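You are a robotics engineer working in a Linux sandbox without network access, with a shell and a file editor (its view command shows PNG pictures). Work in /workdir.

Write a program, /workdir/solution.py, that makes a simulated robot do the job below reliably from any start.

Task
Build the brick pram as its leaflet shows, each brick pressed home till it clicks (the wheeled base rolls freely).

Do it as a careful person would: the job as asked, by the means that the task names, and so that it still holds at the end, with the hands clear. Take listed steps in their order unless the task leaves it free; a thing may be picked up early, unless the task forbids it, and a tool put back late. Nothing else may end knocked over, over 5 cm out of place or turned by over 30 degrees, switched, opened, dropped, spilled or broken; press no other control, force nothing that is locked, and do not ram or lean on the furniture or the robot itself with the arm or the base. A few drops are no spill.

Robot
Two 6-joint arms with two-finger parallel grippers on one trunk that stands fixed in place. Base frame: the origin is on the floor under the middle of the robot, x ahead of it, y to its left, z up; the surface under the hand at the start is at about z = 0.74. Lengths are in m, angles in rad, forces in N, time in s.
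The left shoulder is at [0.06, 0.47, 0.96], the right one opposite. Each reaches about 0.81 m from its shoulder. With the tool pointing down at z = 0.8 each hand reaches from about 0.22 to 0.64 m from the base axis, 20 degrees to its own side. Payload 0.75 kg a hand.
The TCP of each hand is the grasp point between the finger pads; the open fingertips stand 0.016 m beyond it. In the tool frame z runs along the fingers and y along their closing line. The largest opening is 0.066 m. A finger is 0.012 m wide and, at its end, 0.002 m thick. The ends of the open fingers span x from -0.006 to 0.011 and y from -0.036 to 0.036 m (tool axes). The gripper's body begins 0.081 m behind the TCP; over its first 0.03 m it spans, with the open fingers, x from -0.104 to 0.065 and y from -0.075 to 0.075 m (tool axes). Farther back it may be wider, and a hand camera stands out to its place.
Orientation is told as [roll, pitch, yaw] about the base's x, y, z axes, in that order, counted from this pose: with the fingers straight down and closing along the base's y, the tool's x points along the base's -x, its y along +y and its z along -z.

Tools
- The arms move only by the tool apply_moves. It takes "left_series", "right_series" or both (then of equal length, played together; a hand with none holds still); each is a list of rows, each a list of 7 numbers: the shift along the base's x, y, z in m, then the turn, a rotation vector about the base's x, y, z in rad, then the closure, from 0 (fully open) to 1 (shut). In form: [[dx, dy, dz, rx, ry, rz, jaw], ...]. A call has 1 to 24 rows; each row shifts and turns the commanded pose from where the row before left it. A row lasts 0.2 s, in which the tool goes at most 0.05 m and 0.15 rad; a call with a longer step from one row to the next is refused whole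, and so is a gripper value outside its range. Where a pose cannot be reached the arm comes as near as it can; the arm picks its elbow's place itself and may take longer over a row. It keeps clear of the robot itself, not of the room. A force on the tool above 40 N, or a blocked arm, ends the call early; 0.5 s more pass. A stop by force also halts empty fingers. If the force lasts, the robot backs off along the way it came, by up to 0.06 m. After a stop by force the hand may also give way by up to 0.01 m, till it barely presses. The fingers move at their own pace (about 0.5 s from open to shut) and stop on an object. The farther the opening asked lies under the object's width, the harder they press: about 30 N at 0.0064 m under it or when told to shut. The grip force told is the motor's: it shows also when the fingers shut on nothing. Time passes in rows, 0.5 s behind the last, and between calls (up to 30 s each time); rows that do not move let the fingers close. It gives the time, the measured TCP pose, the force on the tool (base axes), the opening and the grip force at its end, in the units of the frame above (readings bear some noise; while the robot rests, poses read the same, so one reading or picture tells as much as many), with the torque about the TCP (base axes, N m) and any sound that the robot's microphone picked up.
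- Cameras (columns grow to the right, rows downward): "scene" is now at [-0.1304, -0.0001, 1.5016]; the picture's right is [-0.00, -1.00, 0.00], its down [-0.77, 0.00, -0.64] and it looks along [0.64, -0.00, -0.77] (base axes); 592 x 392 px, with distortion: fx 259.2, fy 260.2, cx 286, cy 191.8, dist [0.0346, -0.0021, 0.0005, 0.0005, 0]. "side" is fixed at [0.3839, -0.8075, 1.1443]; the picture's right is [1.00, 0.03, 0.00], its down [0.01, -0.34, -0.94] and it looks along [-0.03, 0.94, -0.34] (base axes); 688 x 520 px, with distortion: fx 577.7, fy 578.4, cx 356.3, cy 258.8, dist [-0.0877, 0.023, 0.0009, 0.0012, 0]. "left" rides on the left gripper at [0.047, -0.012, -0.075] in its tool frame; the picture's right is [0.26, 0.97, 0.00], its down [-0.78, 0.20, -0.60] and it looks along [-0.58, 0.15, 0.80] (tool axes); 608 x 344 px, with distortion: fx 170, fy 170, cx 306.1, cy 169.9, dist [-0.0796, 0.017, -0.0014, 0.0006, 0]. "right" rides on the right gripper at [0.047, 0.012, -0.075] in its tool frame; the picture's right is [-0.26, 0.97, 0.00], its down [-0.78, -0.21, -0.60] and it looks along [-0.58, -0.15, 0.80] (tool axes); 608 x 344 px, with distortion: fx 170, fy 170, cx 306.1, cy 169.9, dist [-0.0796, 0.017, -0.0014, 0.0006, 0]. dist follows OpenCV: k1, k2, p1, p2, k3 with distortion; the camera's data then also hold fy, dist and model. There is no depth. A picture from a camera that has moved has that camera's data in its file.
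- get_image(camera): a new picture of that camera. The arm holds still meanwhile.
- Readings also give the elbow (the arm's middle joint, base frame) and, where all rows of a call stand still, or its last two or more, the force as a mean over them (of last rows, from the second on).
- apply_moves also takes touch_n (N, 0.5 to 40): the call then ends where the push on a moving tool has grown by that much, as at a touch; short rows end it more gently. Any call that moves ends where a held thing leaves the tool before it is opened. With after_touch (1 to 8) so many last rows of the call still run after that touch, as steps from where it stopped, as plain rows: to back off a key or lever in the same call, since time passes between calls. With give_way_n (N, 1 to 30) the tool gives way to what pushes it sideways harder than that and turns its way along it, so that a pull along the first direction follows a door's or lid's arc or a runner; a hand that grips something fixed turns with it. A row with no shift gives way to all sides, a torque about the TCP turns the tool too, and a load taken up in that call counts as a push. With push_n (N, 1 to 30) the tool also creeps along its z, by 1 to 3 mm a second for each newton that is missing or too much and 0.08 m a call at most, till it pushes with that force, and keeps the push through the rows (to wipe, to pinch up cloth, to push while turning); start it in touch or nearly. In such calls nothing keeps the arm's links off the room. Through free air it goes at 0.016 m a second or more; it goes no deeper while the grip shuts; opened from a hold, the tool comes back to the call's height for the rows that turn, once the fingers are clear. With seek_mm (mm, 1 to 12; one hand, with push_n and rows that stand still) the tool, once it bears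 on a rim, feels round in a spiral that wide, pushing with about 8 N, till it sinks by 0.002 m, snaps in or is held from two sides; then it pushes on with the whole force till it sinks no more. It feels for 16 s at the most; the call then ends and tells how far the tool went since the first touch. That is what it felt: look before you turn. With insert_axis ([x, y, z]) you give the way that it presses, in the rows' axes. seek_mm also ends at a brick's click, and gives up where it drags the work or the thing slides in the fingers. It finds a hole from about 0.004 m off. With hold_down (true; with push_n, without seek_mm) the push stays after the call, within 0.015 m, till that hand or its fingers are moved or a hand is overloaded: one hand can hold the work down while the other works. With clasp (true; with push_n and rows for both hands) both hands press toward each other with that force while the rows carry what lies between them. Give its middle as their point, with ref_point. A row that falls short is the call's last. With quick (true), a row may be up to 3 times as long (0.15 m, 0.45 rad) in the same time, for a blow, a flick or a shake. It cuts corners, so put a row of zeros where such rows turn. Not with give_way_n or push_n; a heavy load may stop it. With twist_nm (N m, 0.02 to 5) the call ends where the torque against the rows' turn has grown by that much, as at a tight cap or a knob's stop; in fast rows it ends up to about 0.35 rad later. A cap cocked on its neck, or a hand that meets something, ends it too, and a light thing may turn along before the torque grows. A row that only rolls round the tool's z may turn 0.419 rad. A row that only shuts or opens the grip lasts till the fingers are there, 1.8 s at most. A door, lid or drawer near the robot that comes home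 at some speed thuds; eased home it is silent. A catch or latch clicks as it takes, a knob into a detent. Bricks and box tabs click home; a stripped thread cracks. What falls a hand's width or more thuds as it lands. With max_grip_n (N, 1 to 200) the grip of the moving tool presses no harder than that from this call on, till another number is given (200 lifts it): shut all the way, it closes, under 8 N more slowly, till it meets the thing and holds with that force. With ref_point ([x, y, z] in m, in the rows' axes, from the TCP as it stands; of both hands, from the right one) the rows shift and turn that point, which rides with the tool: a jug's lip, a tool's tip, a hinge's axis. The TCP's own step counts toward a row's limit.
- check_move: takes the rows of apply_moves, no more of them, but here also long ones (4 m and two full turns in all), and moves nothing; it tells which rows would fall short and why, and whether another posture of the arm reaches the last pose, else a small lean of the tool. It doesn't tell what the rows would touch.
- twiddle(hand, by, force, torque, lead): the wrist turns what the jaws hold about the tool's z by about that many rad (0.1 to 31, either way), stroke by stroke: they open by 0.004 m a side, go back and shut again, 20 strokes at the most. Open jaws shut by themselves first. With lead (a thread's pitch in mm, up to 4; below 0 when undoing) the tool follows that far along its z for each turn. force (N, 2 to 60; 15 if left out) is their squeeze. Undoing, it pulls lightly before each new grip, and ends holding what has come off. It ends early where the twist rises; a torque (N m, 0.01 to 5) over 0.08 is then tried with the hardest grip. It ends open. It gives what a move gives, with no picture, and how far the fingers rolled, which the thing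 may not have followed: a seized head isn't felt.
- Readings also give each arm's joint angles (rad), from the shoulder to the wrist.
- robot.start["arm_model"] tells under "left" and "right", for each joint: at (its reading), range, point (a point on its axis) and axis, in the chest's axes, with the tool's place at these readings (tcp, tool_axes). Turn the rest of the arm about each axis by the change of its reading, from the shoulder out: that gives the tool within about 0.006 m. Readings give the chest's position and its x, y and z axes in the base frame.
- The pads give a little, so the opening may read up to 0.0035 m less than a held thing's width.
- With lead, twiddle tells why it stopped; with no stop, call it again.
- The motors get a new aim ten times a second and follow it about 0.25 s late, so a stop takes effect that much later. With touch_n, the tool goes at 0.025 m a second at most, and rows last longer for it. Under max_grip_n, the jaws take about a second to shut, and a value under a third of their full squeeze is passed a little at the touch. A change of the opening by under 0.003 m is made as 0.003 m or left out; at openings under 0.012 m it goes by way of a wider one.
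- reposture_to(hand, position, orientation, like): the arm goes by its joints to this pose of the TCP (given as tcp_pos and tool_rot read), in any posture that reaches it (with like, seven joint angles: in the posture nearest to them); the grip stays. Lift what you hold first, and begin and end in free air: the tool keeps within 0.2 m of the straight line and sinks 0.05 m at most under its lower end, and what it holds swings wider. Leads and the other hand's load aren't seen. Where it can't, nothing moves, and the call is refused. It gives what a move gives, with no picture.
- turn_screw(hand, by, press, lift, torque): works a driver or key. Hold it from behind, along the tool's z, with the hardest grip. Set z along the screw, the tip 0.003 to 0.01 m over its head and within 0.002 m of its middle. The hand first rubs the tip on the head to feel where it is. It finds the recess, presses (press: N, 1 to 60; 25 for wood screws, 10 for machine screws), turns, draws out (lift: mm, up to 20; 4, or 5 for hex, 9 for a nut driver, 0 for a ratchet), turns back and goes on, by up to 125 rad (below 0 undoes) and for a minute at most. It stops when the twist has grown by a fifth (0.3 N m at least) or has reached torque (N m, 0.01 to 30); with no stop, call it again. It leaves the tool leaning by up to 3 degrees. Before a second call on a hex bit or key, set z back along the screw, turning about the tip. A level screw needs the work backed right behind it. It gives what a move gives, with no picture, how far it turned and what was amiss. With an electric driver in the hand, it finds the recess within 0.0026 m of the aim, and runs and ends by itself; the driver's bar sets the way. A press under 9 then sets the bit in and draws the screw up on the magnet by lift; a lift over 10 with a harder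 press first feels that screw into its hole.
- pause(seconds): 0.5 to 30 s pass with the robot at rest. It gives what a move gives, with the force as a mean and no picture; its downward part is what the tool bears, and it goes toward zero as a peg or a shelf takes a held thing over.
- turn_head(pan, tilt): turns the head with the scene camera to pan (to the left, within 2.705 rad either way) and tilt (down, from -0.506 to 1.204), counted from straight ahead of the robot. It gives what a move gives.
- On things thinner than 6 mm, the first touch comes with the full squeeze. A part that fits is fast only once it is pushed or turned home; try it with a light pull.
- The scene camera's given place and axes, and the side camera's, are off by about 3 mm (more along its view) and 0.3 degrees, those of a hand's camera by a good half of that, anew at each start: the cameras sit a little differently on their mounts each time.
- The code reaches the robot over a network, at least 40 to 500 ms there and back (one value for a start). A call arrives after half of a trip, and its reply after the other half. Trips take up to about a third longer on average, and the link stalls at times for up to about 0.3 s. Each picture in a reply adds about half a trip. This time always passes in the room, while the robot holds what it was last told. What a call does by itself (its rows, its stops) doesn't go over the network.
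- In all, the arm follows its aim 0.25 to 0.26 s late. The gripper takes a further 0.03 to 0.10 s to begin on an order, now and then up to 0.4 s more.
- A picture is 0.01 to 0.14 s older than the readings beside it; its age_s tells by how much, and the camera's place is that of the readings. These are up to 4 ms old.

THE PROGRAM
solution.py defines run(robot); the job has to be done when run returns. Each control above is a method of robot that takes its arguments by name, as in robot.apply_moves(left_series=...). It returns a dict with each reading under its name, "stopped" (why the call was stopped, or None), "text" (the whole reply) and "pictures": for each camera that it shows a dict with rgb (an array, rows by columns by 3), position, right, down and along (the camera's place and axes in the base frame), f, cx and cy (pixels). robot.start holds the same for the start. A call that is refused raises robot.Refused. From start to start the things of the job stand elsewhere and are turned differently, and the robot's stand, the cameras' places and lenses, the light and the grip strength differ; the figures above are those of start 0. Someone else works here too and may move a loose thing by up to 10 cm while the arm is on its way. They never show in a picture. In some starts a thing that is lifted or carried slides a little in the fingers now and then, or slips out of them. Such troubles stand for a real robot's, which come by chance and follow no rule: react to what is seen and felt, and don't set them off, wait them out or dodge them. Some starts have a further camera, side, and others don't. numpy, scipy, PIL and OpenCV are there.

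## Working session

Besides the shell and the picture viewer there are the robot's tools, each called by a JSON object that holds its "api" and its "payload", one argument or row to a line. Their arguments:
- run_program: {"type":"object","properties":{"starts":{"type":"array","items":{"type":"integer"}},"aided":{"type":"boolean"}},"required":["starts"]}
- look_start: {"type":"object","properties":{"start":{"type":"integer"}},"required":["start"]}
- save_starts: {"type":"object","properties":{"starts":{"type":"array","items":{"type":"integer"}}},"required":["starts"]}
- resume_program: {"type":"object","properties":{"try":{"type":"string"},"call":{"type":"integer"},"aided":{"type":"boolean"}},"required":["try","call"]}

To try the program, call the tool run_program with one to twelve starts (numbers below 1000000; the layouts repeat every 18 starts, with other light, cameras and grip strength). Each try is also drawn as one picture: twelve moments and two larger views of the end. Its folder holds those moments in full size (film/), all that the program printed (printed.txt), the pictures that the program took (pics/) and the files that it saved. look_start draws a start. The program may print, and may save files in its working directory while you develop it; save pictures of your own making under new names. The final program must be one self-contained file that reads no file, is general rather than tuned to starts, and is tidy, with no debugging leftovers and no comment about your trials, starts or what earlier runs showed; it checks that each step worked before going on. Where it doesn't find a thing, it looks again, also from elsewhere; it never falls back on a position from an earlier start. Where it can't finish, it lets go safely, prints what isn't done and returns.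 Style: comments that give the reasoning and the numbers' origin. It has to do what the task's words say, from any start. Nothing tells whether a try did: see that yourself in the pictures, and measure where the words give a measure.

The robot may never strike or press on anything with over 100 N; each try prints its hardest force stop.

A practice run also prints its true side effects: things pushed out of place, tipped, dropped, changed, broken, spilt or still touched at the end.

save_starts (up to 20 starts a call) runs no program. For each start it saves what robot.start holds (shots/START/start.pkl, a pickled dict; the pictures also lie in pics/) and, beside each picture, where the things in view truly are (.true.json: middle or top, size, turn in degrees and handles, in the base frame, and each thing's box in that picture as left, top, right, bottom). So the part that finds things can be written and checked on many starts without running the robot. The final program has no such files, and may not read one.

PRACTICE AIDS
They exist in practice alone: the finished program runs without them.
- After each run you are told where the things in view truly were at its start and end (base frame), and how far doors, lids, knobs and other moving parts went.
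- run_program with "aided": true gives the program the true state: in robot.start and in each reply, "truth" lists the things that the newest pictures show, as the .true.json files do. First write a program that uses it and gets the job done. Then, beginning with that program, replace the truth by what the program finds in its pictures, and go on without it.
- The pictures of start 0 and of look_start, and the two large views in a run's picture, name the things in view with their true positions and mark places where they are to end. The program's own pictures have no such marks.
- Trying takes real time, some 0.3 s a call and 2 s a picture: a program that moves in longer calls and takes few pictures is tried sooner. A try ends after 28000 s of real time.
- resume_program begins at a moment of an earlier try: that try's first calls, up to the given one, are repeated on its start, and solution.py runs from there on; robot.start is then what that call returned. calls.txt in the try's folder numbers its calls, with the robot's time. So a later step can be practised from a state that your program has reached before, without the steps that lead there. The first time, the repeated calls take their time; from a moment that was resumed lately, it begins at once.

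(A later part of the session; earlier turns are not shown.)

View /workdir/tmp/a.png

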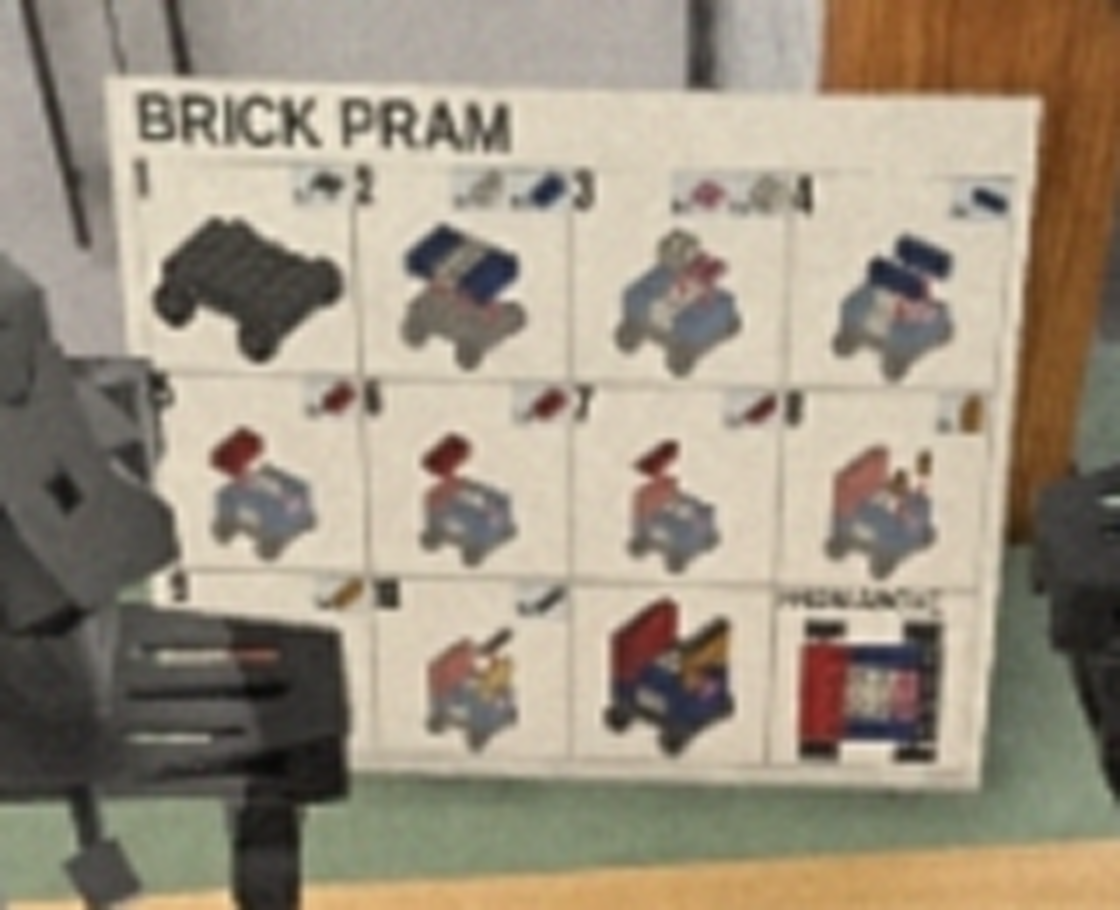

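View /workdir/tmp/b.png

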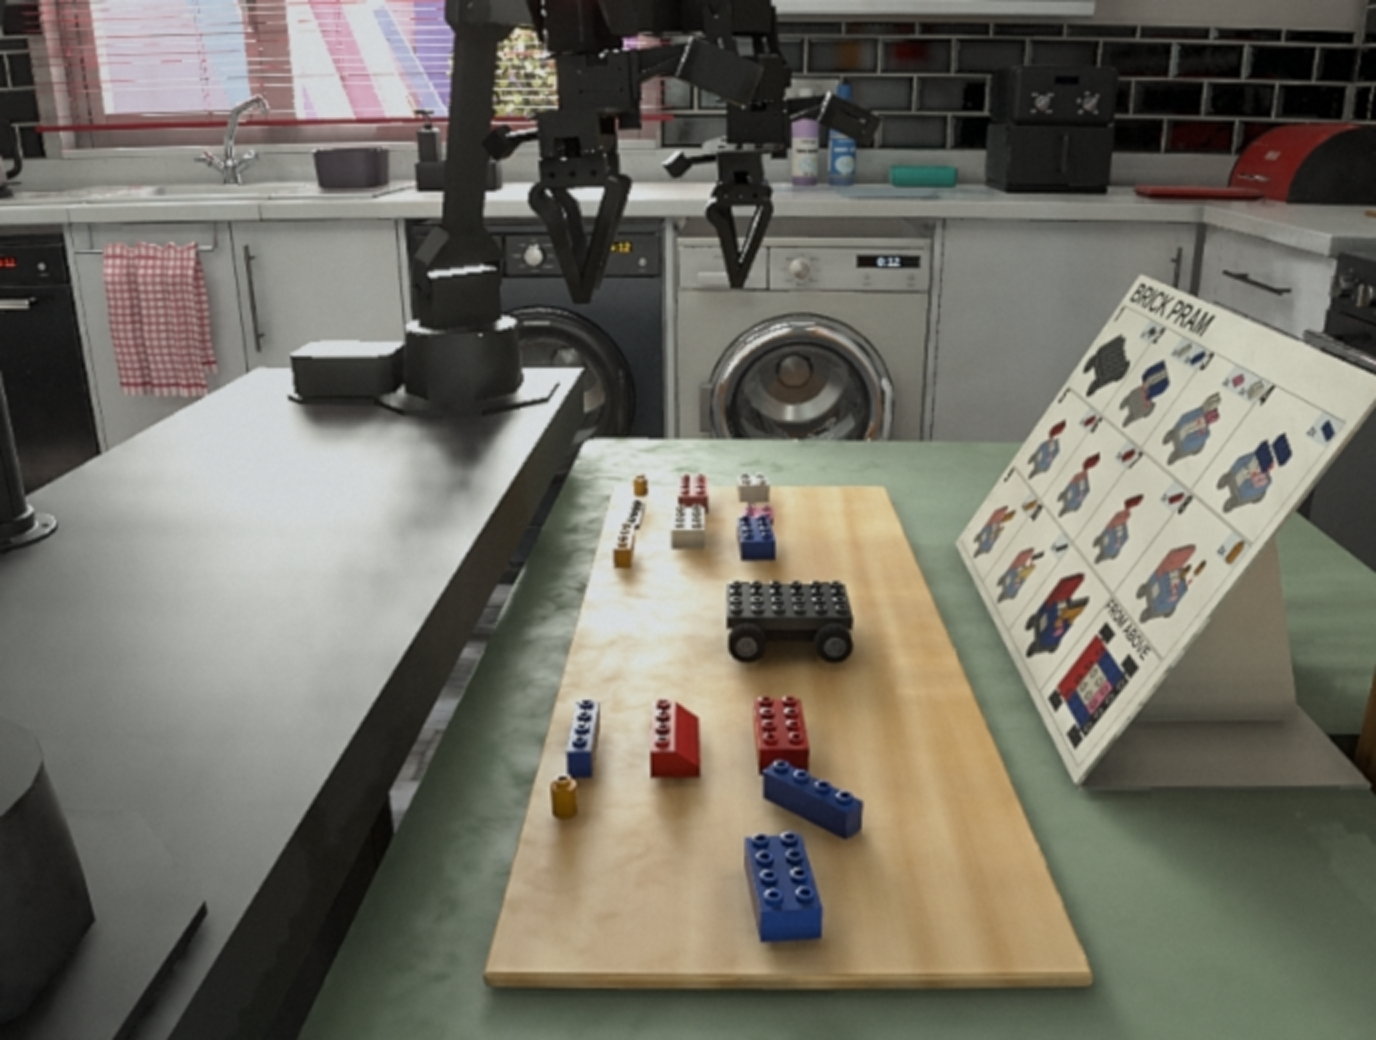

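{"api": "look_start", "payload": {
  "start": 10
}}

```text
clock: 0.0
left_tcp_pos: [0.331, 0.1268, 1.0231]
left_tool_rot: [0.009, 0.007, 0.0]
left_ft_force: [0.8, 0.3, -0.5]
left_moment: [0.03, 0.01, -0.01]
left_width: 0.0659
left_gripper_force: 0.0
left_joint angles: [0.902, 0.279, 0.0, 1.323, 0.0, 1.552, 0.901]
left_elbow: [0.147, 0.3601, 1.232]
right_tcp_pos: [0.3524, -0.2254, 1.0423]
right_tool_rot: [-0.007, 0.009, 0.0]
right_ft_force: [0.6, -0.6, 0.5]
right_moment: [-0.02, 0.01, 0.01]
right_width: 0.0659
right_gripper_force: 0.0
right_joint angles: [0.696, 0.082, 0.0, 1.529, 0.0, 1.543, 0.695]
right_elbow: [0.1241, -0.416, 1.254]
chest position: [-0.0, 0.0001, 0.9601]
chest axes: [[1.0, 0.0, 0.0], [0.0, 1.0, 0.0], [0.0, 0.0, 1.0]]
head pan, tilt: [-0.079, 0.986]
pictures: runs/002_start10/pics/000_scene.png, runs/002_start10/pics/000_right.png, runs/002_start10/pics/000_left.png, runs/002_start10/pics/000_side.png
```

```bash
cd /workdir; cat > tmp/geo.py <<'E'
import numpy as np, cv2, pickle
def K(p): return np.array([[p['f'],0,p['cx']],[0,p.get('fy',p['f']),p['cy']],[0,0,1.]])
def R(p): return np.array([p['right'],p['down'],p['along']],float).T
def ray(p,uv):
    x=cv2.undistortPoints(np.array([[uv]],float),K(p),np.array(p['dist'],float))[0,0]
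    d=R(p)@np.array([x[0],x[1],1]); return d/np.linalg.norm(d)
def tri(L):
    A=np.zeros((3,3));b=np.zeros(3)
    for p,uv in L:
        d=ray(p,uv);M=np.eye(3)-np.outer(d,d);A+=M;b+=M@np.array(p['position'])
    return np.linalg.solve(A,b)
def atz(p,uv,z):
    d=ray(p,uv);o=np.array(p['position']);return o+d*(z-o[2])/d[2]
E
python3 -c "
import sys; sys.path.insert(0,'tmp')
from geo import *
d=pickle.load(open('shots/0/start.pkl','rb'))['pictures']
print(atz(d['side'],(540,391),0.74),atz(d['side'],(478,272),0.74))
print(tri([(d['side'],(571,137)),(d['scene'],(219,95))]))
for uv in [(243,485),(545,485),(306,243),(442,243)]: print(atz(d['side'],uv,0.749))
"; ls runs; ls runs/*
```

```text
[ 0.59829436 -0.17440901  0.74      ] [0.58874134 0.24498907 0.74      ]
[0.73644489 0.23952959 1.0015464 ]
[ 0.25967205 -0.36424287  0.749     ]
[ 0.55452643 -0.35654617  0.749     ]
[0.23748471 0.38660227 0.749     ]
[0.53462223 0.39579851 0.749     ]
002_start10
pics
```

```bash
cd /workdir; cat > solution.py <<'E'
import numpy as np, pickle, os, sys
from scipy.spatial.transform import Rotation as Rot
R0=np.diag([-1.,1,-1])
def toolR(rpy): return Rot.from_euler('xyz',rpy).as_matrix()@R0
def run(robot):
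    print(os.getcwd(), sys.path, os.listdir('.'), [a for a in dir(robot) if a[0]!='_'])
    st=robot.start
    cmd={h:[np.array(st[h+'_tcp_pos']),toolR(st[h+'_tool_rot'])] for h in('left','right')}
    log=[]
    def goto(h,p,R,jaw=0):
        p0,Ra=cmd[h]; rv=Rot.from_matrix(R@Ra.T).as_rotvec(); d=np.array(p)-p0
        n=int(max(1,np.ceil(max(np.linalg.norm(d)/0.03,np.linalg.norm(rv)/0.1))))
        rows=[list(d/n)+list(rv/n)+[jaw]]*n+[[0]*6+[jaw]]*2
        for i in range(0,len(rows),24):
            r=robot.apply_moves(**{h+'_series':rows[i:i+24]})
        cmd[h]=[np.array(p),R]
        print(h,'cmd',np.round(p,4),'got',r[h+'_tcp_pos'],r[h+'_tool_rot'],r['stopped'],list(r['pictures']))
        return r
    n=np.array([-0.876,0,0.482]); up=np.array([0.482,0,0.876])
    o=np.array([0.595,0.035,0.74])
    r=goto('left',[0.35,0.35,1.0],R0)
    print(r['text'])
    R=toolR([0,-0.45,0])
    for v in (0.22,0.14,0.07):
        for y in ((0.15,0.05,-0.05,-0.15) if v!=0.14 else (-0.15,-0.05,0.05,0.15)):
            cam=o+up*v+np.array([0,y,0])+n*0.13
            p=cam-R@np.array([0.047,0.012,-0.075])
            p[2]=max(p[2],0.81)
            if v==0.22 and y==0.15: goto('right',p-[0.08,0,0],R)
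            goto('right',p,R)
            r=robot.get_image(camera='right')
            log.append(r)
    print(r['text'])
    goto('right',p+[-0.05,0,0.1],R)
    pickle.dump(log,open('log.pkl','wb'))
E
```

```text
(no output)
```

{"api": "run_program", "payload": {
  "starts": [0],
  "aided": true
}}

```text
start 0: the program ran to its end; ended at 38 s after 27 calls; force stops 0; side effects: none; picture: runs/003_start0/film.png
truly, at the start (base frame, m): dark grey wheeled base middle [0.416, 0.023, 0.767], turned 2.0 degrees; blue two-by-four brick middle [0.403, -0.299, 0.761], turned 98.0 degrees; white two-by-four brick middle [0.327, 0.243, 0.761], turned 92.0 degrees; blue two-by-four brick middle [0.391, 0.215, 0.761], turned 94.0 degrees; white two-by-two brick middle [0.389, 0.363, 0.761], turned 95.0 degrees; pink two-by-two building plate middle [0.394, 0.296, 0.754], turned 87.0 degrees; blue one-by-four brick middle [0.423, -0.217, 0.761], turned 138.0 degrees; blue one-by-four brick middle [0.279, -0.152, 0.761], turned 92.0 degrees; red two-by-four brick middle [0.406, -0.145, 0.761], turned 93.0 degrees; red two-by-four brick middle [0.326, 0.342, 0.761], turned 93.0 degrees; red two-by-four sloped brick middle [0.338, -0.15, 0.761], turned 3.0 degrees; yellow round brick middle [0.269, 0.369, 0.761], turned -90.0 degrees; yellow round brick middle [0.276, -0.222, 0.761], turned 115.0 degrees; yellow one-by-four brick middle [0.27, 0.192, 0.761], turned 92.0 degrees; black one-by-four building plate middle [0.269, 0.293, 0.754], turned -90.0 degrees; toy wheel middle [0.381, 0.063, 0.763], turned to 0.0 degrees (shut 0.0, open 360.0)
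truly, at the end (base frame, m): dark grey wheeled base middle [0.416, 0.023, 0.767], turned 2.0 degrees; blue two-by-four brick middle [0.403, -0.299, 0.761], turned 98.0 degrees; white two-by-four brick middle [0.327, 0.243, 0.761], turned 92.0 degrees; blue two-by-four brick middle [0.391, 0.215, 0.761], turned 94.0 degrees; white two-by-two brick middle [0.389, 0.363, 0.761], turned 95.0 degrees; pink two-by-two building plate middle [0.394, 0.296, 0.754], turned 87.0 degrees; blue one-by-four brick middle [0.423, -0.217, 0.761], turned 138.0 degrees; blue one-by-four brick middle [0.279, -0.152, 0.761], turned 92.0 degrees; red two-by-four brick middle [0.406, -0.145, 0.761], turned 93.0 degrees; red two-by-four brick middle [0.326, 0.342, 0.761], turned 93.0 degrees; red two-by-four sloped brick middle [0.338, -0.15, 0.761], turned 3.0 degrees; yellow round brick middle [0.269, 0.369, 0.761], turned -90.0 degrees; yellow round brick middle [0.276, -0.222, 0.761], turned 115.0 degrees; yellow one-by-four brick middle [0.27, 0.192, 0.761], turned 92.0 degrees; black one-by-four building plate middle [0.269, 0.293, 0.754], turned -90.0 degrees; toy wheel middle [0.381, 0.063, 0.763], turned to 0.0 degrees (shut 0.0, open 360.0)
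truly, parts that move: toy wheel turns from 0 (shut) to 360 (open) degrees: 0 at the start, 0 to 0 on the way, 0 at the end
left cmd [0.35 0.35 1.  ] got [0.3504, 0.3487, 0.9988] [0.002, 0.014, 0.0] None []
clock: 2.4
left_tcp_pos: [0.3504, 0.3487, 0.9988]
left_tool_rot: [0.002, 0.014, 0.0]
left_ft_force: [3.1, -1.7, 1.3]
left_mean force: [3.38, -1.43, 1.06]
left_moment: [0.05, 0.11, -0.03]
left_width: 0.0659
left_gripper_force: 0.0
left_joint angles: [0.393, -0.115, 0.0, 1.909, 0.003, 1.361, 0.393]
left_elbow: [0.083, 0.4609, 1.2648]
right_tcp_pos: [0.2818, -0.0682, 1.0481]
right_tool_rot: [-0.012, 0.007, 0.002]
right_ft_force: [-1.1, -0.6, -0.4]
right_mean force: [-2.23, -3.25, -2.0]
right_moment: [0.02, -0.05, -0.02]
right_width: 0.0659
right_gripper_force: 0.1
right_joint angles: [1.066, 0.368, 0.0, 1.107, 0.002, 1.682, 1.065]
right_elbow: [0.1389, -0.3269, 1.2191]
left joints allow a turn about the tool's z of: [3.316, -2.618]
chest position: [0.0001, 0.0003, 0.96]
chest axes: [[1.0, 0.0, 0.0], [0.0, 1.0, 0.0], [0.0, 0.0, 1.0]]
head pan, tilt: [-0.002, 0.88]
right cmd [0.5821 0.173  0.9483] got [0.3656, -0.0001, 1.0202] [-0.002, -0.125, 0.0] None []
right cmd [0.6621 0.173  0.9483] got [0.3689, -0.0005, 1.0198] [0.002, -0.128, 0.002] None []
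right cmd [0.6621 0.073  0.9483] got [0.3704, -0.099, 1.0049] [-0.021, -0.106, 0.003] None []
right cmd [ 0.6621 -0.027   0.9483] got [0.3697, -0.2001, 1.0098] [-0.011, -0.106, 0.002] None []
right cmd [ 0.6621 -0.127   0.9483] got [0.3687, -0.2994, 1.0158] [-0.002, -0.105, 0.001] None []
right cmd [ 0.6235 -0.127   0.8782] got [0.33, -0.3027, 0.9463] [0.0, -0.107, 0.001] None []
right cmd [ 0.6235 -0.027   0.8782] got [0.3282, -0.2057, 0.9524] [0.009, -0.124, 0.0] None []
right cmd [0.6235 0.073  0.8782] got [0.3303, -0.1035, 0.9522] [0.007, -0.125, 0.002] None []
right cmd [0.6235 0.173  0.8782] got [0.3306, -0.0046, 0.9499] [0.004, -0.124, 0.002] None []
right cmd [0.5898 0.173  0.8169] got [0.2968, -0.0039, 0.882] [-0.005, -0.12, 0.002] None []
right cmd [0.5898 0.073  0.8169] got [0.2945, -0.1024, 0.8755] [-0.021, -0.11, 0.002] None []
right cmd [ 0.5898 -0.027   0.8169] got [0.2948, -0.2017, 0.8826] [-0.012, -0.112, 0.003] None []
right cmd [ 0.5898 -0.127   0.8169] got [0.2946, -0.3006, 0.889] [-0.003, -0.112, 0.002] None []
taken
right cmd [ 0.5398 -0.127   0.9169] got [0.2462, -0.304, 0.9864] [-0.009, -0.11, 0.002] None []
```

```bash
cd /workdir/runs/003_start0; ls . *; cat calls.txt | cut -c1-600 | head -20; head -5 printed.txt
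```

```text
calls.txt
film.png
log.pkl
printed.txt
solution.py

.:
calls.txt
film
film.png
log.pkl
pics
printed.txt
solution.py

film:
00_0s.png
01_6s.png
02_6s.png
03_11s.png
04_16s.png
05_22s.png
06_22s.png
07_27s.png
08_33s.png
09_38s.png
10_38s.png
11_38s.png

pics:
000_left.json
000_left.png
000_right.json
000_right.png
000_scene.json
000_scene.png
000_side.json
000_side.png
005_right.json
005_right.png
007_right.json
007_right.png
010_right.json
010_right.png
012_right.json
012_right.png
015_right.json
015_right.png
017_right.json
017_right.png
020_right.json
020_right.png
022_right.json
022_right.png
025_right.json
025_right.png
027_right.json
027_right.png
030_right.json
030_right.png
032_right.json
032_right.png
1 2.4 s apply_moves
2 4.4 s apply_moves
3 5.5 s apply_moves
4 5.9 s get_image
5 8.3 s apply_moves
6 8.7 s get_image
7 11.0 s apply_moves
8 11.3 s get_image
9 13.8 s apply_moves
10 14.2 s get_image
11 16.3 s apply_moves
12 16.7 s get_image
13 19.0 s apply_moves
14 19.5 s get_image
15 21.8 s apply_moves
16 22.2 s get_image
17 24.6 s apply_moves
18 25.0 s get_image
19 27.1 s apply_moves
20 27.4 s get_image
left cmd [0.35 0.35 1.  ] got [0.3504, 0.3487, 0.9988] [0.002, 0.014, 0.0] None []
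clock: 2.4
left_tcp_pos: [0.3504, 0.3487, 0.9988]
left_tool_rot: [0.002, 0.014, 0.0]
```

View /workdir/runs/003_start0/film.png

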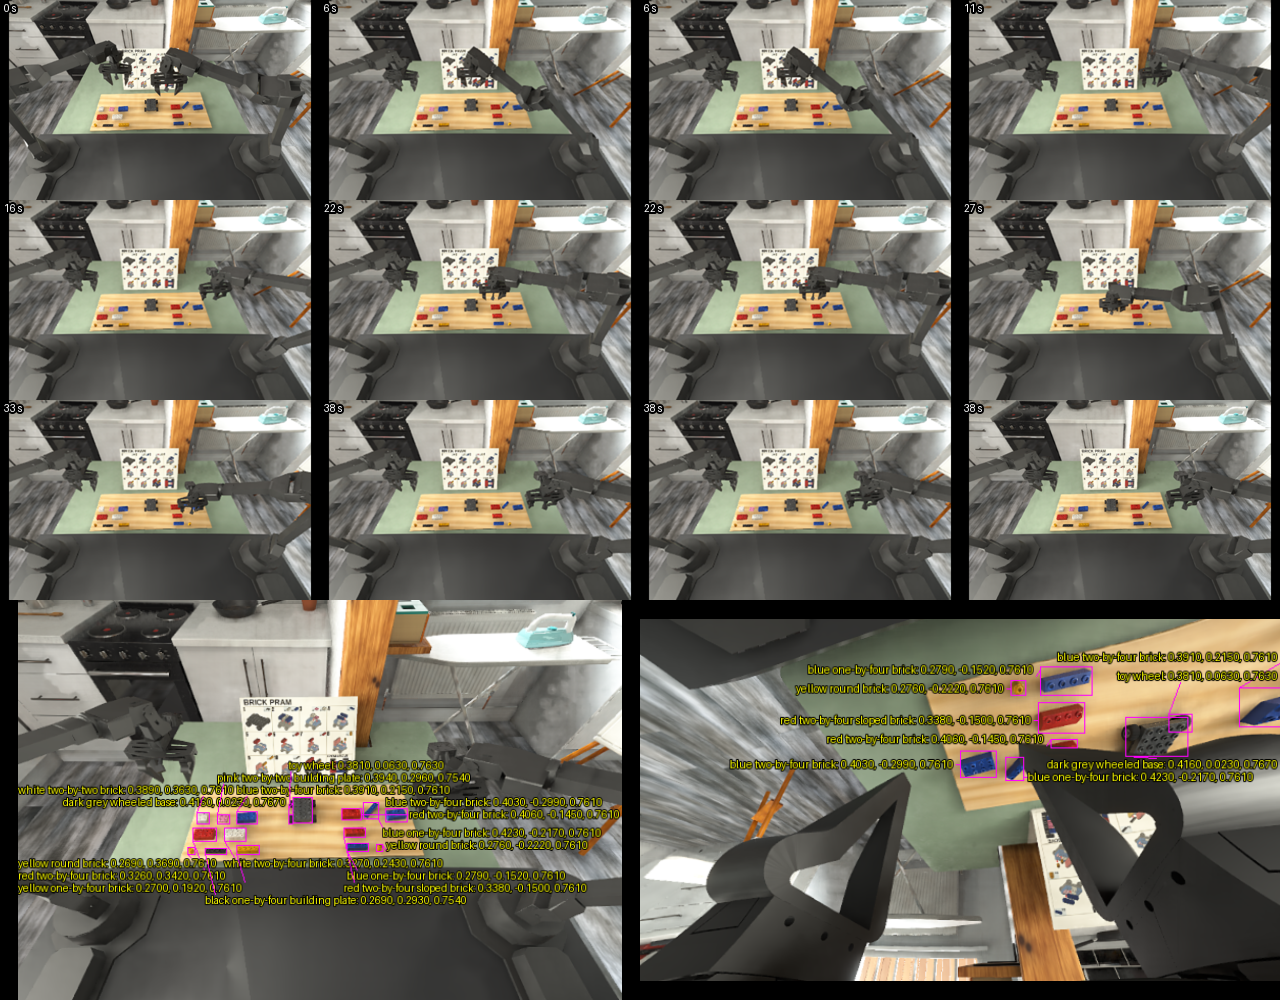

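```bash
cd /workdir; cat > solution.py <<'E'
import numpy as np, pickle, os, sys
from scipy.spatial.transform import Rotation as Rot
R0=np.diag([-1.,1,-1])
def toolR(rpy): return Rot.from_euler('xyz',rpy).as_matrix()@R0
def run(robot):
    st=robot.start
    cmd={h:[np.array(st[h+'_tcp_pos']),toolR(st[h+'_tool_rot'])] for h in('left','right')}
    log=[]
    def goto(h,p,R,jaw=0):
        p0,Ra=cmd[h]; rv=Rot.from_matrix(R@Ra.T).as_rotvec(); d=np.array(p)-p0
        n=int(max(1,np.ceil(max(np.linalg.norm(d)/0.03,np.linalg.norm(rv)/0.1))))
        rows=[list(d/n)+list(rv/n)+[jaw]]*n+[[0]*6+[jaw]]*2
        for i in range(0,len(rows),24):
            r=robot.apply_moves(**{h+'_series':rows[i:i+24]})
        cmd[h]=[np.array(p),R]
        print(h,'cmd',np.round(p,4),'got',r[h+'_tcp_pos'],r[h+'_tool_rot'],r['stopped'],[l for l in r['text'].split('\n') if not l.startswith(('left','right','chest','head','clock'))])
        return r
    n=np.array([-0.876,0,0.482]); up=np.array([0.482,0,0.876])
    o=np.array([0.595,0.0,0.74])
    R=toolR([0,-0.8,0])
    goto('right',[0.4,-0.3,1.0],R0)
    for h,ys,s in(('left',(0.185,0.085),1),('right',(-0.115,-0.015),-1)):
        goto(h,[0.45,0.25*s,0.98],R)
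        for i,v in enumerate((0.20,0.115,0.04)):
            for y in (ys if i!=1 else ys[::-1]):
                cam=o+up*v+np.array([0,y,0])+n*0.125
                p=cam-R@np.array([0.047,-0.012*s,-0.075])
                goto(h,p,R)
                r=robot.get_image(camera=h)
                log.append(r)
        goto(h,p+[-0.05,0,0.1],R)
        goto(h,[0.4,0.3*s,1.0],R0)
    r=robot.turn_head(pan=0.05,tilt=0.7); print(r['text'],list(r['pictures']))
    log.append(robot.get_image(camera='scene'))
    pickle.dump(log,open('log.pkl','wb'))
E
```

```text
(no output)
```

{"api": "run_program", "payload": {
  "starts": [0],
  "aided": true
}}

```text
start 0: the program ran to its end; ended at 56 s after 33 calls; force stops 0; side effects: none; picture: runs/004_start0/film.png
truly, at the start (base frame, m): dark grey wheeled base middle [0.416, 0.023, 0.767], turned 2.0 degrees; blue two-by-four brick middle [0.403, -0.299, 0.761], turned 98.0 degrees; white two-by-four brick middle [0.327, 0.243, 0.761], turned 92.0 degrees; blue two-by-four brick middle [0.391, 0.215, 0.761], turned 94.0 degrees; white two-by-two brick middle [0.389, 0.363, 0.761], turned 95.0 degrees; pink two-by-two building plate middle [0.394, 0.296, 0.754], turned 87.0 degrees; blue one-by-four brick middle [0.423, -0.217, 0.761], turned 138.0 degrees; blue one-by-four brick middle [0.279, -0.152, 0.761], turned 92.0 degrees; red two-by-four brick middle [0.406, -0.145, 0.761], turned 93.0 degrees; red two-by-four brick middle [0.326, 0.342, 0.761], turned 93.0 degrees; red two-by-four sloped brick middle [0.338, -0.15, 0.761], turned 3.0 degrees; yellow round brick middle [0.269, 0.369, 0.761], turned -90.0 degrees; yellow round brick middle [0.276, -0.222, 0.761], turned 115.0 degrees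; yellow one-by-four brick middle [0.27, 0.192, 0.761], turned 92.0 degrees; black one-by-four building plate middle [0.269, 0.293, 0.754], turned -90.0 degrees; toy wheel middle [0.381, 0.063, 0.763], turned to 0.0 degrees (shut 0.0, open 360.0)
truly, at the end (base frame, m): dark grey wheeled base middle [0.416, 0.023, 0.767], turned 2.0 degrees; blue two-by-four brick middle [0.403, -0.299, 0.761], turned 98.0 degrees; white two-by-four brick middle [0.327, 0.243, 0.761], turned 92.0 degrees; blue two-by-four brick middle [0.391, 0.215, 0.761], turned 94.0 degrees; white two-by-two brick middle [0.389, 0.363, 0.761], turned 95.0 degrees; pink two-by-two building plate middle [0.394, 0.296, 0.754], turned 87.0 degrees; blue one-by-four brick middle [0.423, -0.217, 0.761], turned 138.0 degrees; blue one-by-four brick middle [0.279, -0.152, 0.761], turned 92.0 degrees; red two-by-four brick middle [0.406, -0.145, 0.761], turned 93.0 degrees; red two-by-four brick middle [0.326, 0.342, 0.761], turned 93.0 degrees; red two-by-four sloped brick middle [0.338, -0.15, 0.761], turned 3.0 degrees; yellow round brick middle [0.269, 0.369, 0.761], turned -90.0 degrees; yellow round brick middle [0.276, -0.222, 0.761], turned 115.0 degrees; yellow one-by-four brick middle [0.27, 0.192, 0.761], turned 92.0 degrees; black one-by-four building plate middle [0.269, 0.293, 0.754], turned -90.0 degrees; toy wheel middle [0.381, 0.063, 0.763], turned to 0.0 degrees (shut 0.0, open 360.0)
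truly, parts that move: toy wheel turns from 0 (shut) to 360 (open) degrees: 0 at the start, 0 to 0 on the way, 0 at the end
right cmd [ 0.4 -0.3  1. ] got [0.3985, -0.3004, 0.9965] [0.0, 0.021, -0.004] None []
left cmd [0.45 0.25 0.98] got [0.4499, 0.2499, 0.9736] [0.021, -0.784, -0.025] None []
left cmd [0.6684 0.197  0.9569] got [0.6654, 0.1957, 0.9535] [0.0, -0.794, -0.012] None []
left cmd [0.6684 0.097  0.9569] got [0.6684, 0.1043, 0.9559] [-0.003, -0.803, -0.005] None []
left cmd [0.6275 0.097  0.8825] got [0.6225, 0.1081, 0.8528] [0.035, -0.772, -0.029] None []
left cmd [0.6275 0.197  0.8825] got [0.6198, 0.2048, 0.8609] [0.024, -0.772, -0.027] None []
left cmd [0.5913 0.197  0.8168] got [0.5896, 0.2052, 0.8198] [-0.007, -0.81, 0.001] None []
left cmd [0.5913 0.097  0.8168] got [0.5873, 0.1053, 0.8153] [-0.002, -0.801, -0.007] None []
left cmd [0.5413 0.097  0.9168] got [0.5406, 0.1067, 0.8979] [0.028, -0.784, -0.028] None []
left cmd [0.4 0.3 1. ] got [0.4002, 0.3044, 0.9956] [0.002, 0.012, 0.0] None []
right cmd [ 0.45 -0.25  0.98] got [0.4491, -0.2524, 0.9851] [0.014, -0.801, -0.002] None []
right cmd [ 0.6684 -0.127   0.9569] got [0.6642, -0.1284, 0.9543] [0.009, -0.794, 0.01] None []
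right cmd [ 0.6684 -0.027   0.9569] got [0.6665, -0.1009, 0.9574] [0.017, -0.803, 0.0] None []
right cmd [ 0.6275 -0.027   0.8825] got [0.6231, -0.1031, 0.8536] [-0.029, -0.765, 0.031] None []
right cmd [ 0.6275 -0.127   0.8825] got [0.621, -0.2011, 0.8606] [-0.017, -0.764, 0.026] None []
right cmd [ 0.5913 -0.127   0.8168] got [0.5899, -0.203, 0.82] [0.012, -0.803, 0.002] None []
right cmd [ 0.5913 -0.027   0.8168] got [0.5874, -0.1036, 0.8156] [0.01, -0.796, 0.005] None []
right cmd [ 0.5413 -0.027   0.9168] got [0.5387, -0.1004, 0.8954] [-0.021, -0.779, 0.028] None []
right cmd [ 0.4 -0.3  1. ] got [0.3991, -0.3717, 0.9983] [0.01, 0.017, 0.002] None []
clock: 54.8
left_tcp_pos: [0.3991, 0.3059, 0.998]
left_tool_rot: [0.0, 0.01, 0.002]
left_ft_force: [2.4, 0.3, -0.5]
left_moment: [0.01, -0.04, -0.04]
left_width: 0.0659
left_gripper_force: 0.0
left_joint angles: [0.449, 0.082, 0.0, 1.679, 0.005, 1.391, 0.449]
left_elbow: [0.1361, 0.434, 1.254]
right_tcp_pos: [0.3989, -0.3718, 0.9984]
right_tool_rot: [0.01, 0.017, 0.002]
right_ft_force: [3.2, 1.7, 0.4]
right_moment: [0.04, -0.12, -0.01]
right_width: 0.0659
right_gripper_force: 0.0
right_joint angles: [0.274, 0.009, 0.0, 1.768, 0.016, 1.381, 0.269]
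right_elbow: [0.1199, -0.4531, 1.2589]
chest position: [0.0001, 0.0003, 0.96]
chest axes: [[1.0, 0.0, 0.0], [0.0, 1.0, 0.0], [0.0, 0.0, 1.0]]
head pan, tilt: [0.052, 0.702] []
```

```bash
cd /workdir; cat > tmp/lf.py <<'E'
import sys; sys.path.insert(0,'tmp')
from geo import *
L=pickle.load(open('runs/004_start0/log.pkl','rb'))
ims=[]
for r in L[:12]:
    p=list(r['pictures'].values())[0]
    ims.append(p['rgb'][::-1,::-1,::-1])
cv2.imwrite('tmp/a.png',np.vstack([np.hstack(ims[i*3:i*3+3]) for i in range(4)]))
print(L[0]['truth'], L[0].keys())
E
python3 tmp/lf.py
```

```text
[{'name': 'dark grey wheeled base', 'centre': [0.416, 0.023, 0.767], 'size': [0.096, 0.09, 0.036], 'yaw': 2.0, 'tilt': 0, 'foot_top_z': [0.749, 0.785]}, {'name': 'blue two-by-four brick', 'centre': [0.403, -0.299, 0.761], 'size': [0.064, 0.032, 0.023], 'yaw': 98.0, 'tilt': 0, 'foot_top_z': [0.749, 0.772]}, {'name': 'white two-by-four brick', 'centre': [0.327, 0.243, 0.761], 'size': [0.064, 0.032, 0.023], 'yaw': 92.0, 'tilt': 0, 'foot_top_z': [0.749, 0.772]}, {'name': 'blue two-by-four brick', 'centre': [0.391, 0.215, 0.761], 'size': [0.064, 0.032, 0.023], 'yaw': 94.0, 'tilt': 0, 'foot_top_z': [0.749, 0.772]}, {'name': 'white two-by-two brick', 'centre': [0.389, 0.363, 0.761], 'size': [0.032, 0.032, 0.023], 'yaw': 95.0, 'tilt': 0, 'foot_top_z': [0.749, 0.772]}, {'name': 'pink two-by-two building plate', 'centre': [0.394, 0.296, 0.754], 'size': [0.032, 0.032, 0.011], 'yaw': 87.0, 'tilt': 0, 'foot_top_z': [0.749, 0.76]}, {'name': 'blue one-by-four brick', 'centre': [0.423, -0.217, 0.761], 'size': [0.064, 0.016, 0.023], 'yaw': 138.0, 'tilt': 0, 'foot_top_z': [0.749, 0.772]}, {'name': 'blue one-by-four brick', 'centre': [0.279, -0.152, 0.761], 'size': [0.064, 0.016, 0.023], 'yaw': 92.0, 'tilt': 0, 'foot_top_z':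 [0.749, 0.772]}, {'name': 'red two-by-four brick', 'centre': [0.406, -0.145, 0.761], 'size': [0.064, 0.032, 0.023], 'yaw': 93.0, 'tilt': 0, 'foot_top_z': [0.749, 0.772]}, {'name': 'red two-by-four brick', 'centre': [0.326, 0.342, 0.761], 'size': [0.064, 0.032, 0.023], 'yaw': 93.0, 'tilt': 0, 'foot_top_z': [0.749, 0.772]}, {'name': 'red two-by-four sloped brick', 'centre': [0.338, -0.15, 0.761], 'size': [0.032, 0.064, 0.023], 'yaw': 3.0, 'tilt': 0, 'foot_top_z': [0.749, 0.772]}, {'name': 'yellow round brick', 'centre': [0.269, 0.369, 0.761], 'size': [0.016, 0.016, 0.023], 'yaw': -90.0, 'tilt': 0, 'foot_top_z': [0.749, 0.772]}, {'name': 'yellow round brick', 'centre': [0.276, -0.222, 0.761], 'size': [0.016, 0.016, 0.023], 'yaw': 115.0, 'tilt': 0, 'foot_top_z': [0.749, 0.772]}, {'name': 'yellow one-by-four brick', 'centre': [0.27, 0.192, 0.761], 'size': [0.064, 0.016, 0.023], 'yaw': 92.0, 'tilt': 0, 'foot_top_z': [0.749, 0.772]}, {'name': 'black one-by-four building plate', 'centre': [0.269, 0.293, 0.754], 'size': [0.064, 0.016, 0.011], 'yaw': -90.0, 'tilt': 0, 'foot_top_z': [0.749, 0.76]}, {'name': 'brick pram leaflet', 'centre': [0.685, 0.035, 0.873], 'size': [0.42, 0.193, 0.265], 'yaw': -89.0, 'tilt': 0, 'foot_top_z': [0.74, 1.005]}] dict_keys(['stopped', 'text', 'taken', 'truth', 'pictures'])
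```

View /workdir/tmp/a.png

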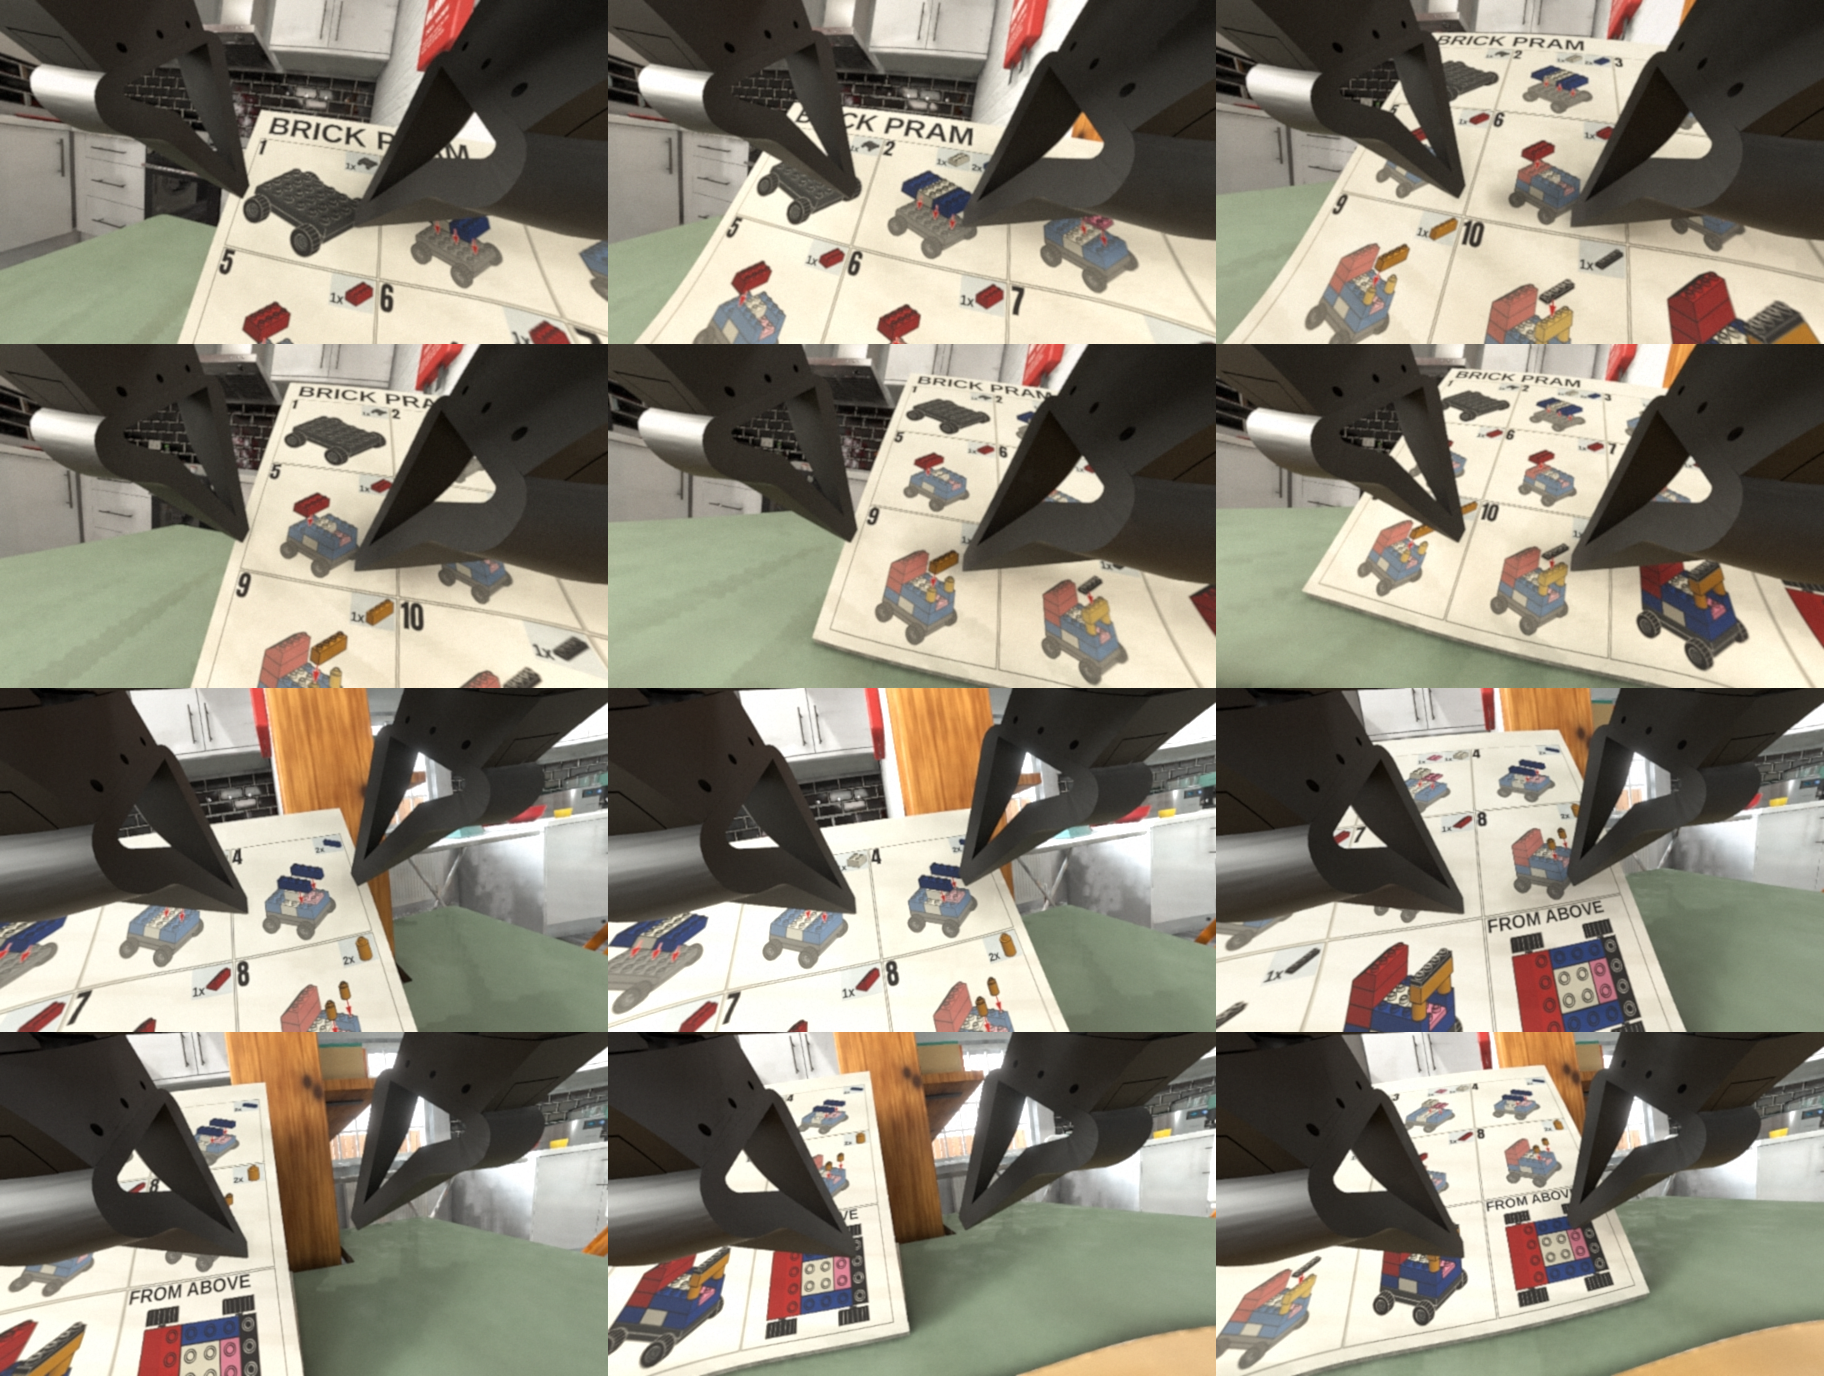

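```bash
cd /workdir; cat > tmp/lf.py <<'E'
import sys; sys.path.insert(0,'tmp')
from geo import *
L=pickle.load(open('runs/004_start0/log.pkl','rb'))
n=np.array([-0.876,0,0.482]); up=np.array([0.482,0,0.876]); o=np.array([0.595,0.035,0.74])
def rect(i,y,v,w=0.11,h=0.095,s=5500):
    p=list(L[i]['pictures'].values())[0]
    Y,V=np.meshgrid(y-np.arange(-w/2,w/2,1/s),v-np.arange(-h/2,h/2,1/s))
    P=o+V[...,None]*up+Y[...,None]*np.array([0,1,0])
    Pc=(P-p['position'])@R(p)
    uv=cv2.projectPoints(Pc.reshape(-1,3),np.zeros(3),np.zeros(3),K(p),np.array(p['dist'],float))[0].reshape(*Y.shape,2).astype(np.float32)
    return cv2.remap(np.ascontiguousarray(p['rgb'][...,::-1]),uv[...,0],uv[...,1],cv2.INTER_LANCZOS4)
ys=[0.15,0.05,-0.05,-0.15]; vs=[0.215,0.13,0.045]
sel=[(1,0,1),(6,0,2),(6,0,3),(1,1,0),(2,1,1),(8,1,3)]
cv2.imwrite('tmp/a.png',np.vstack([np.hstack([rect(i,ys[c],vs[r]) for i,r,c in sel[k*3:k*3+3]]) for k in range(2)]))
sel=[(4,2,0),(5,2,1),(5,2,2),(8,2,2),(8,2,3),(11,2,3)]
cv2.imwrite('tmp/b.png',np.vstack([np.hstack([rect(i,ys[c],vs[r]) for i,r,c in sel[k*3:k*3+3]]) for k in range(2)]))
E
python3 tmp/lf.py
```

```text
(no output)
```

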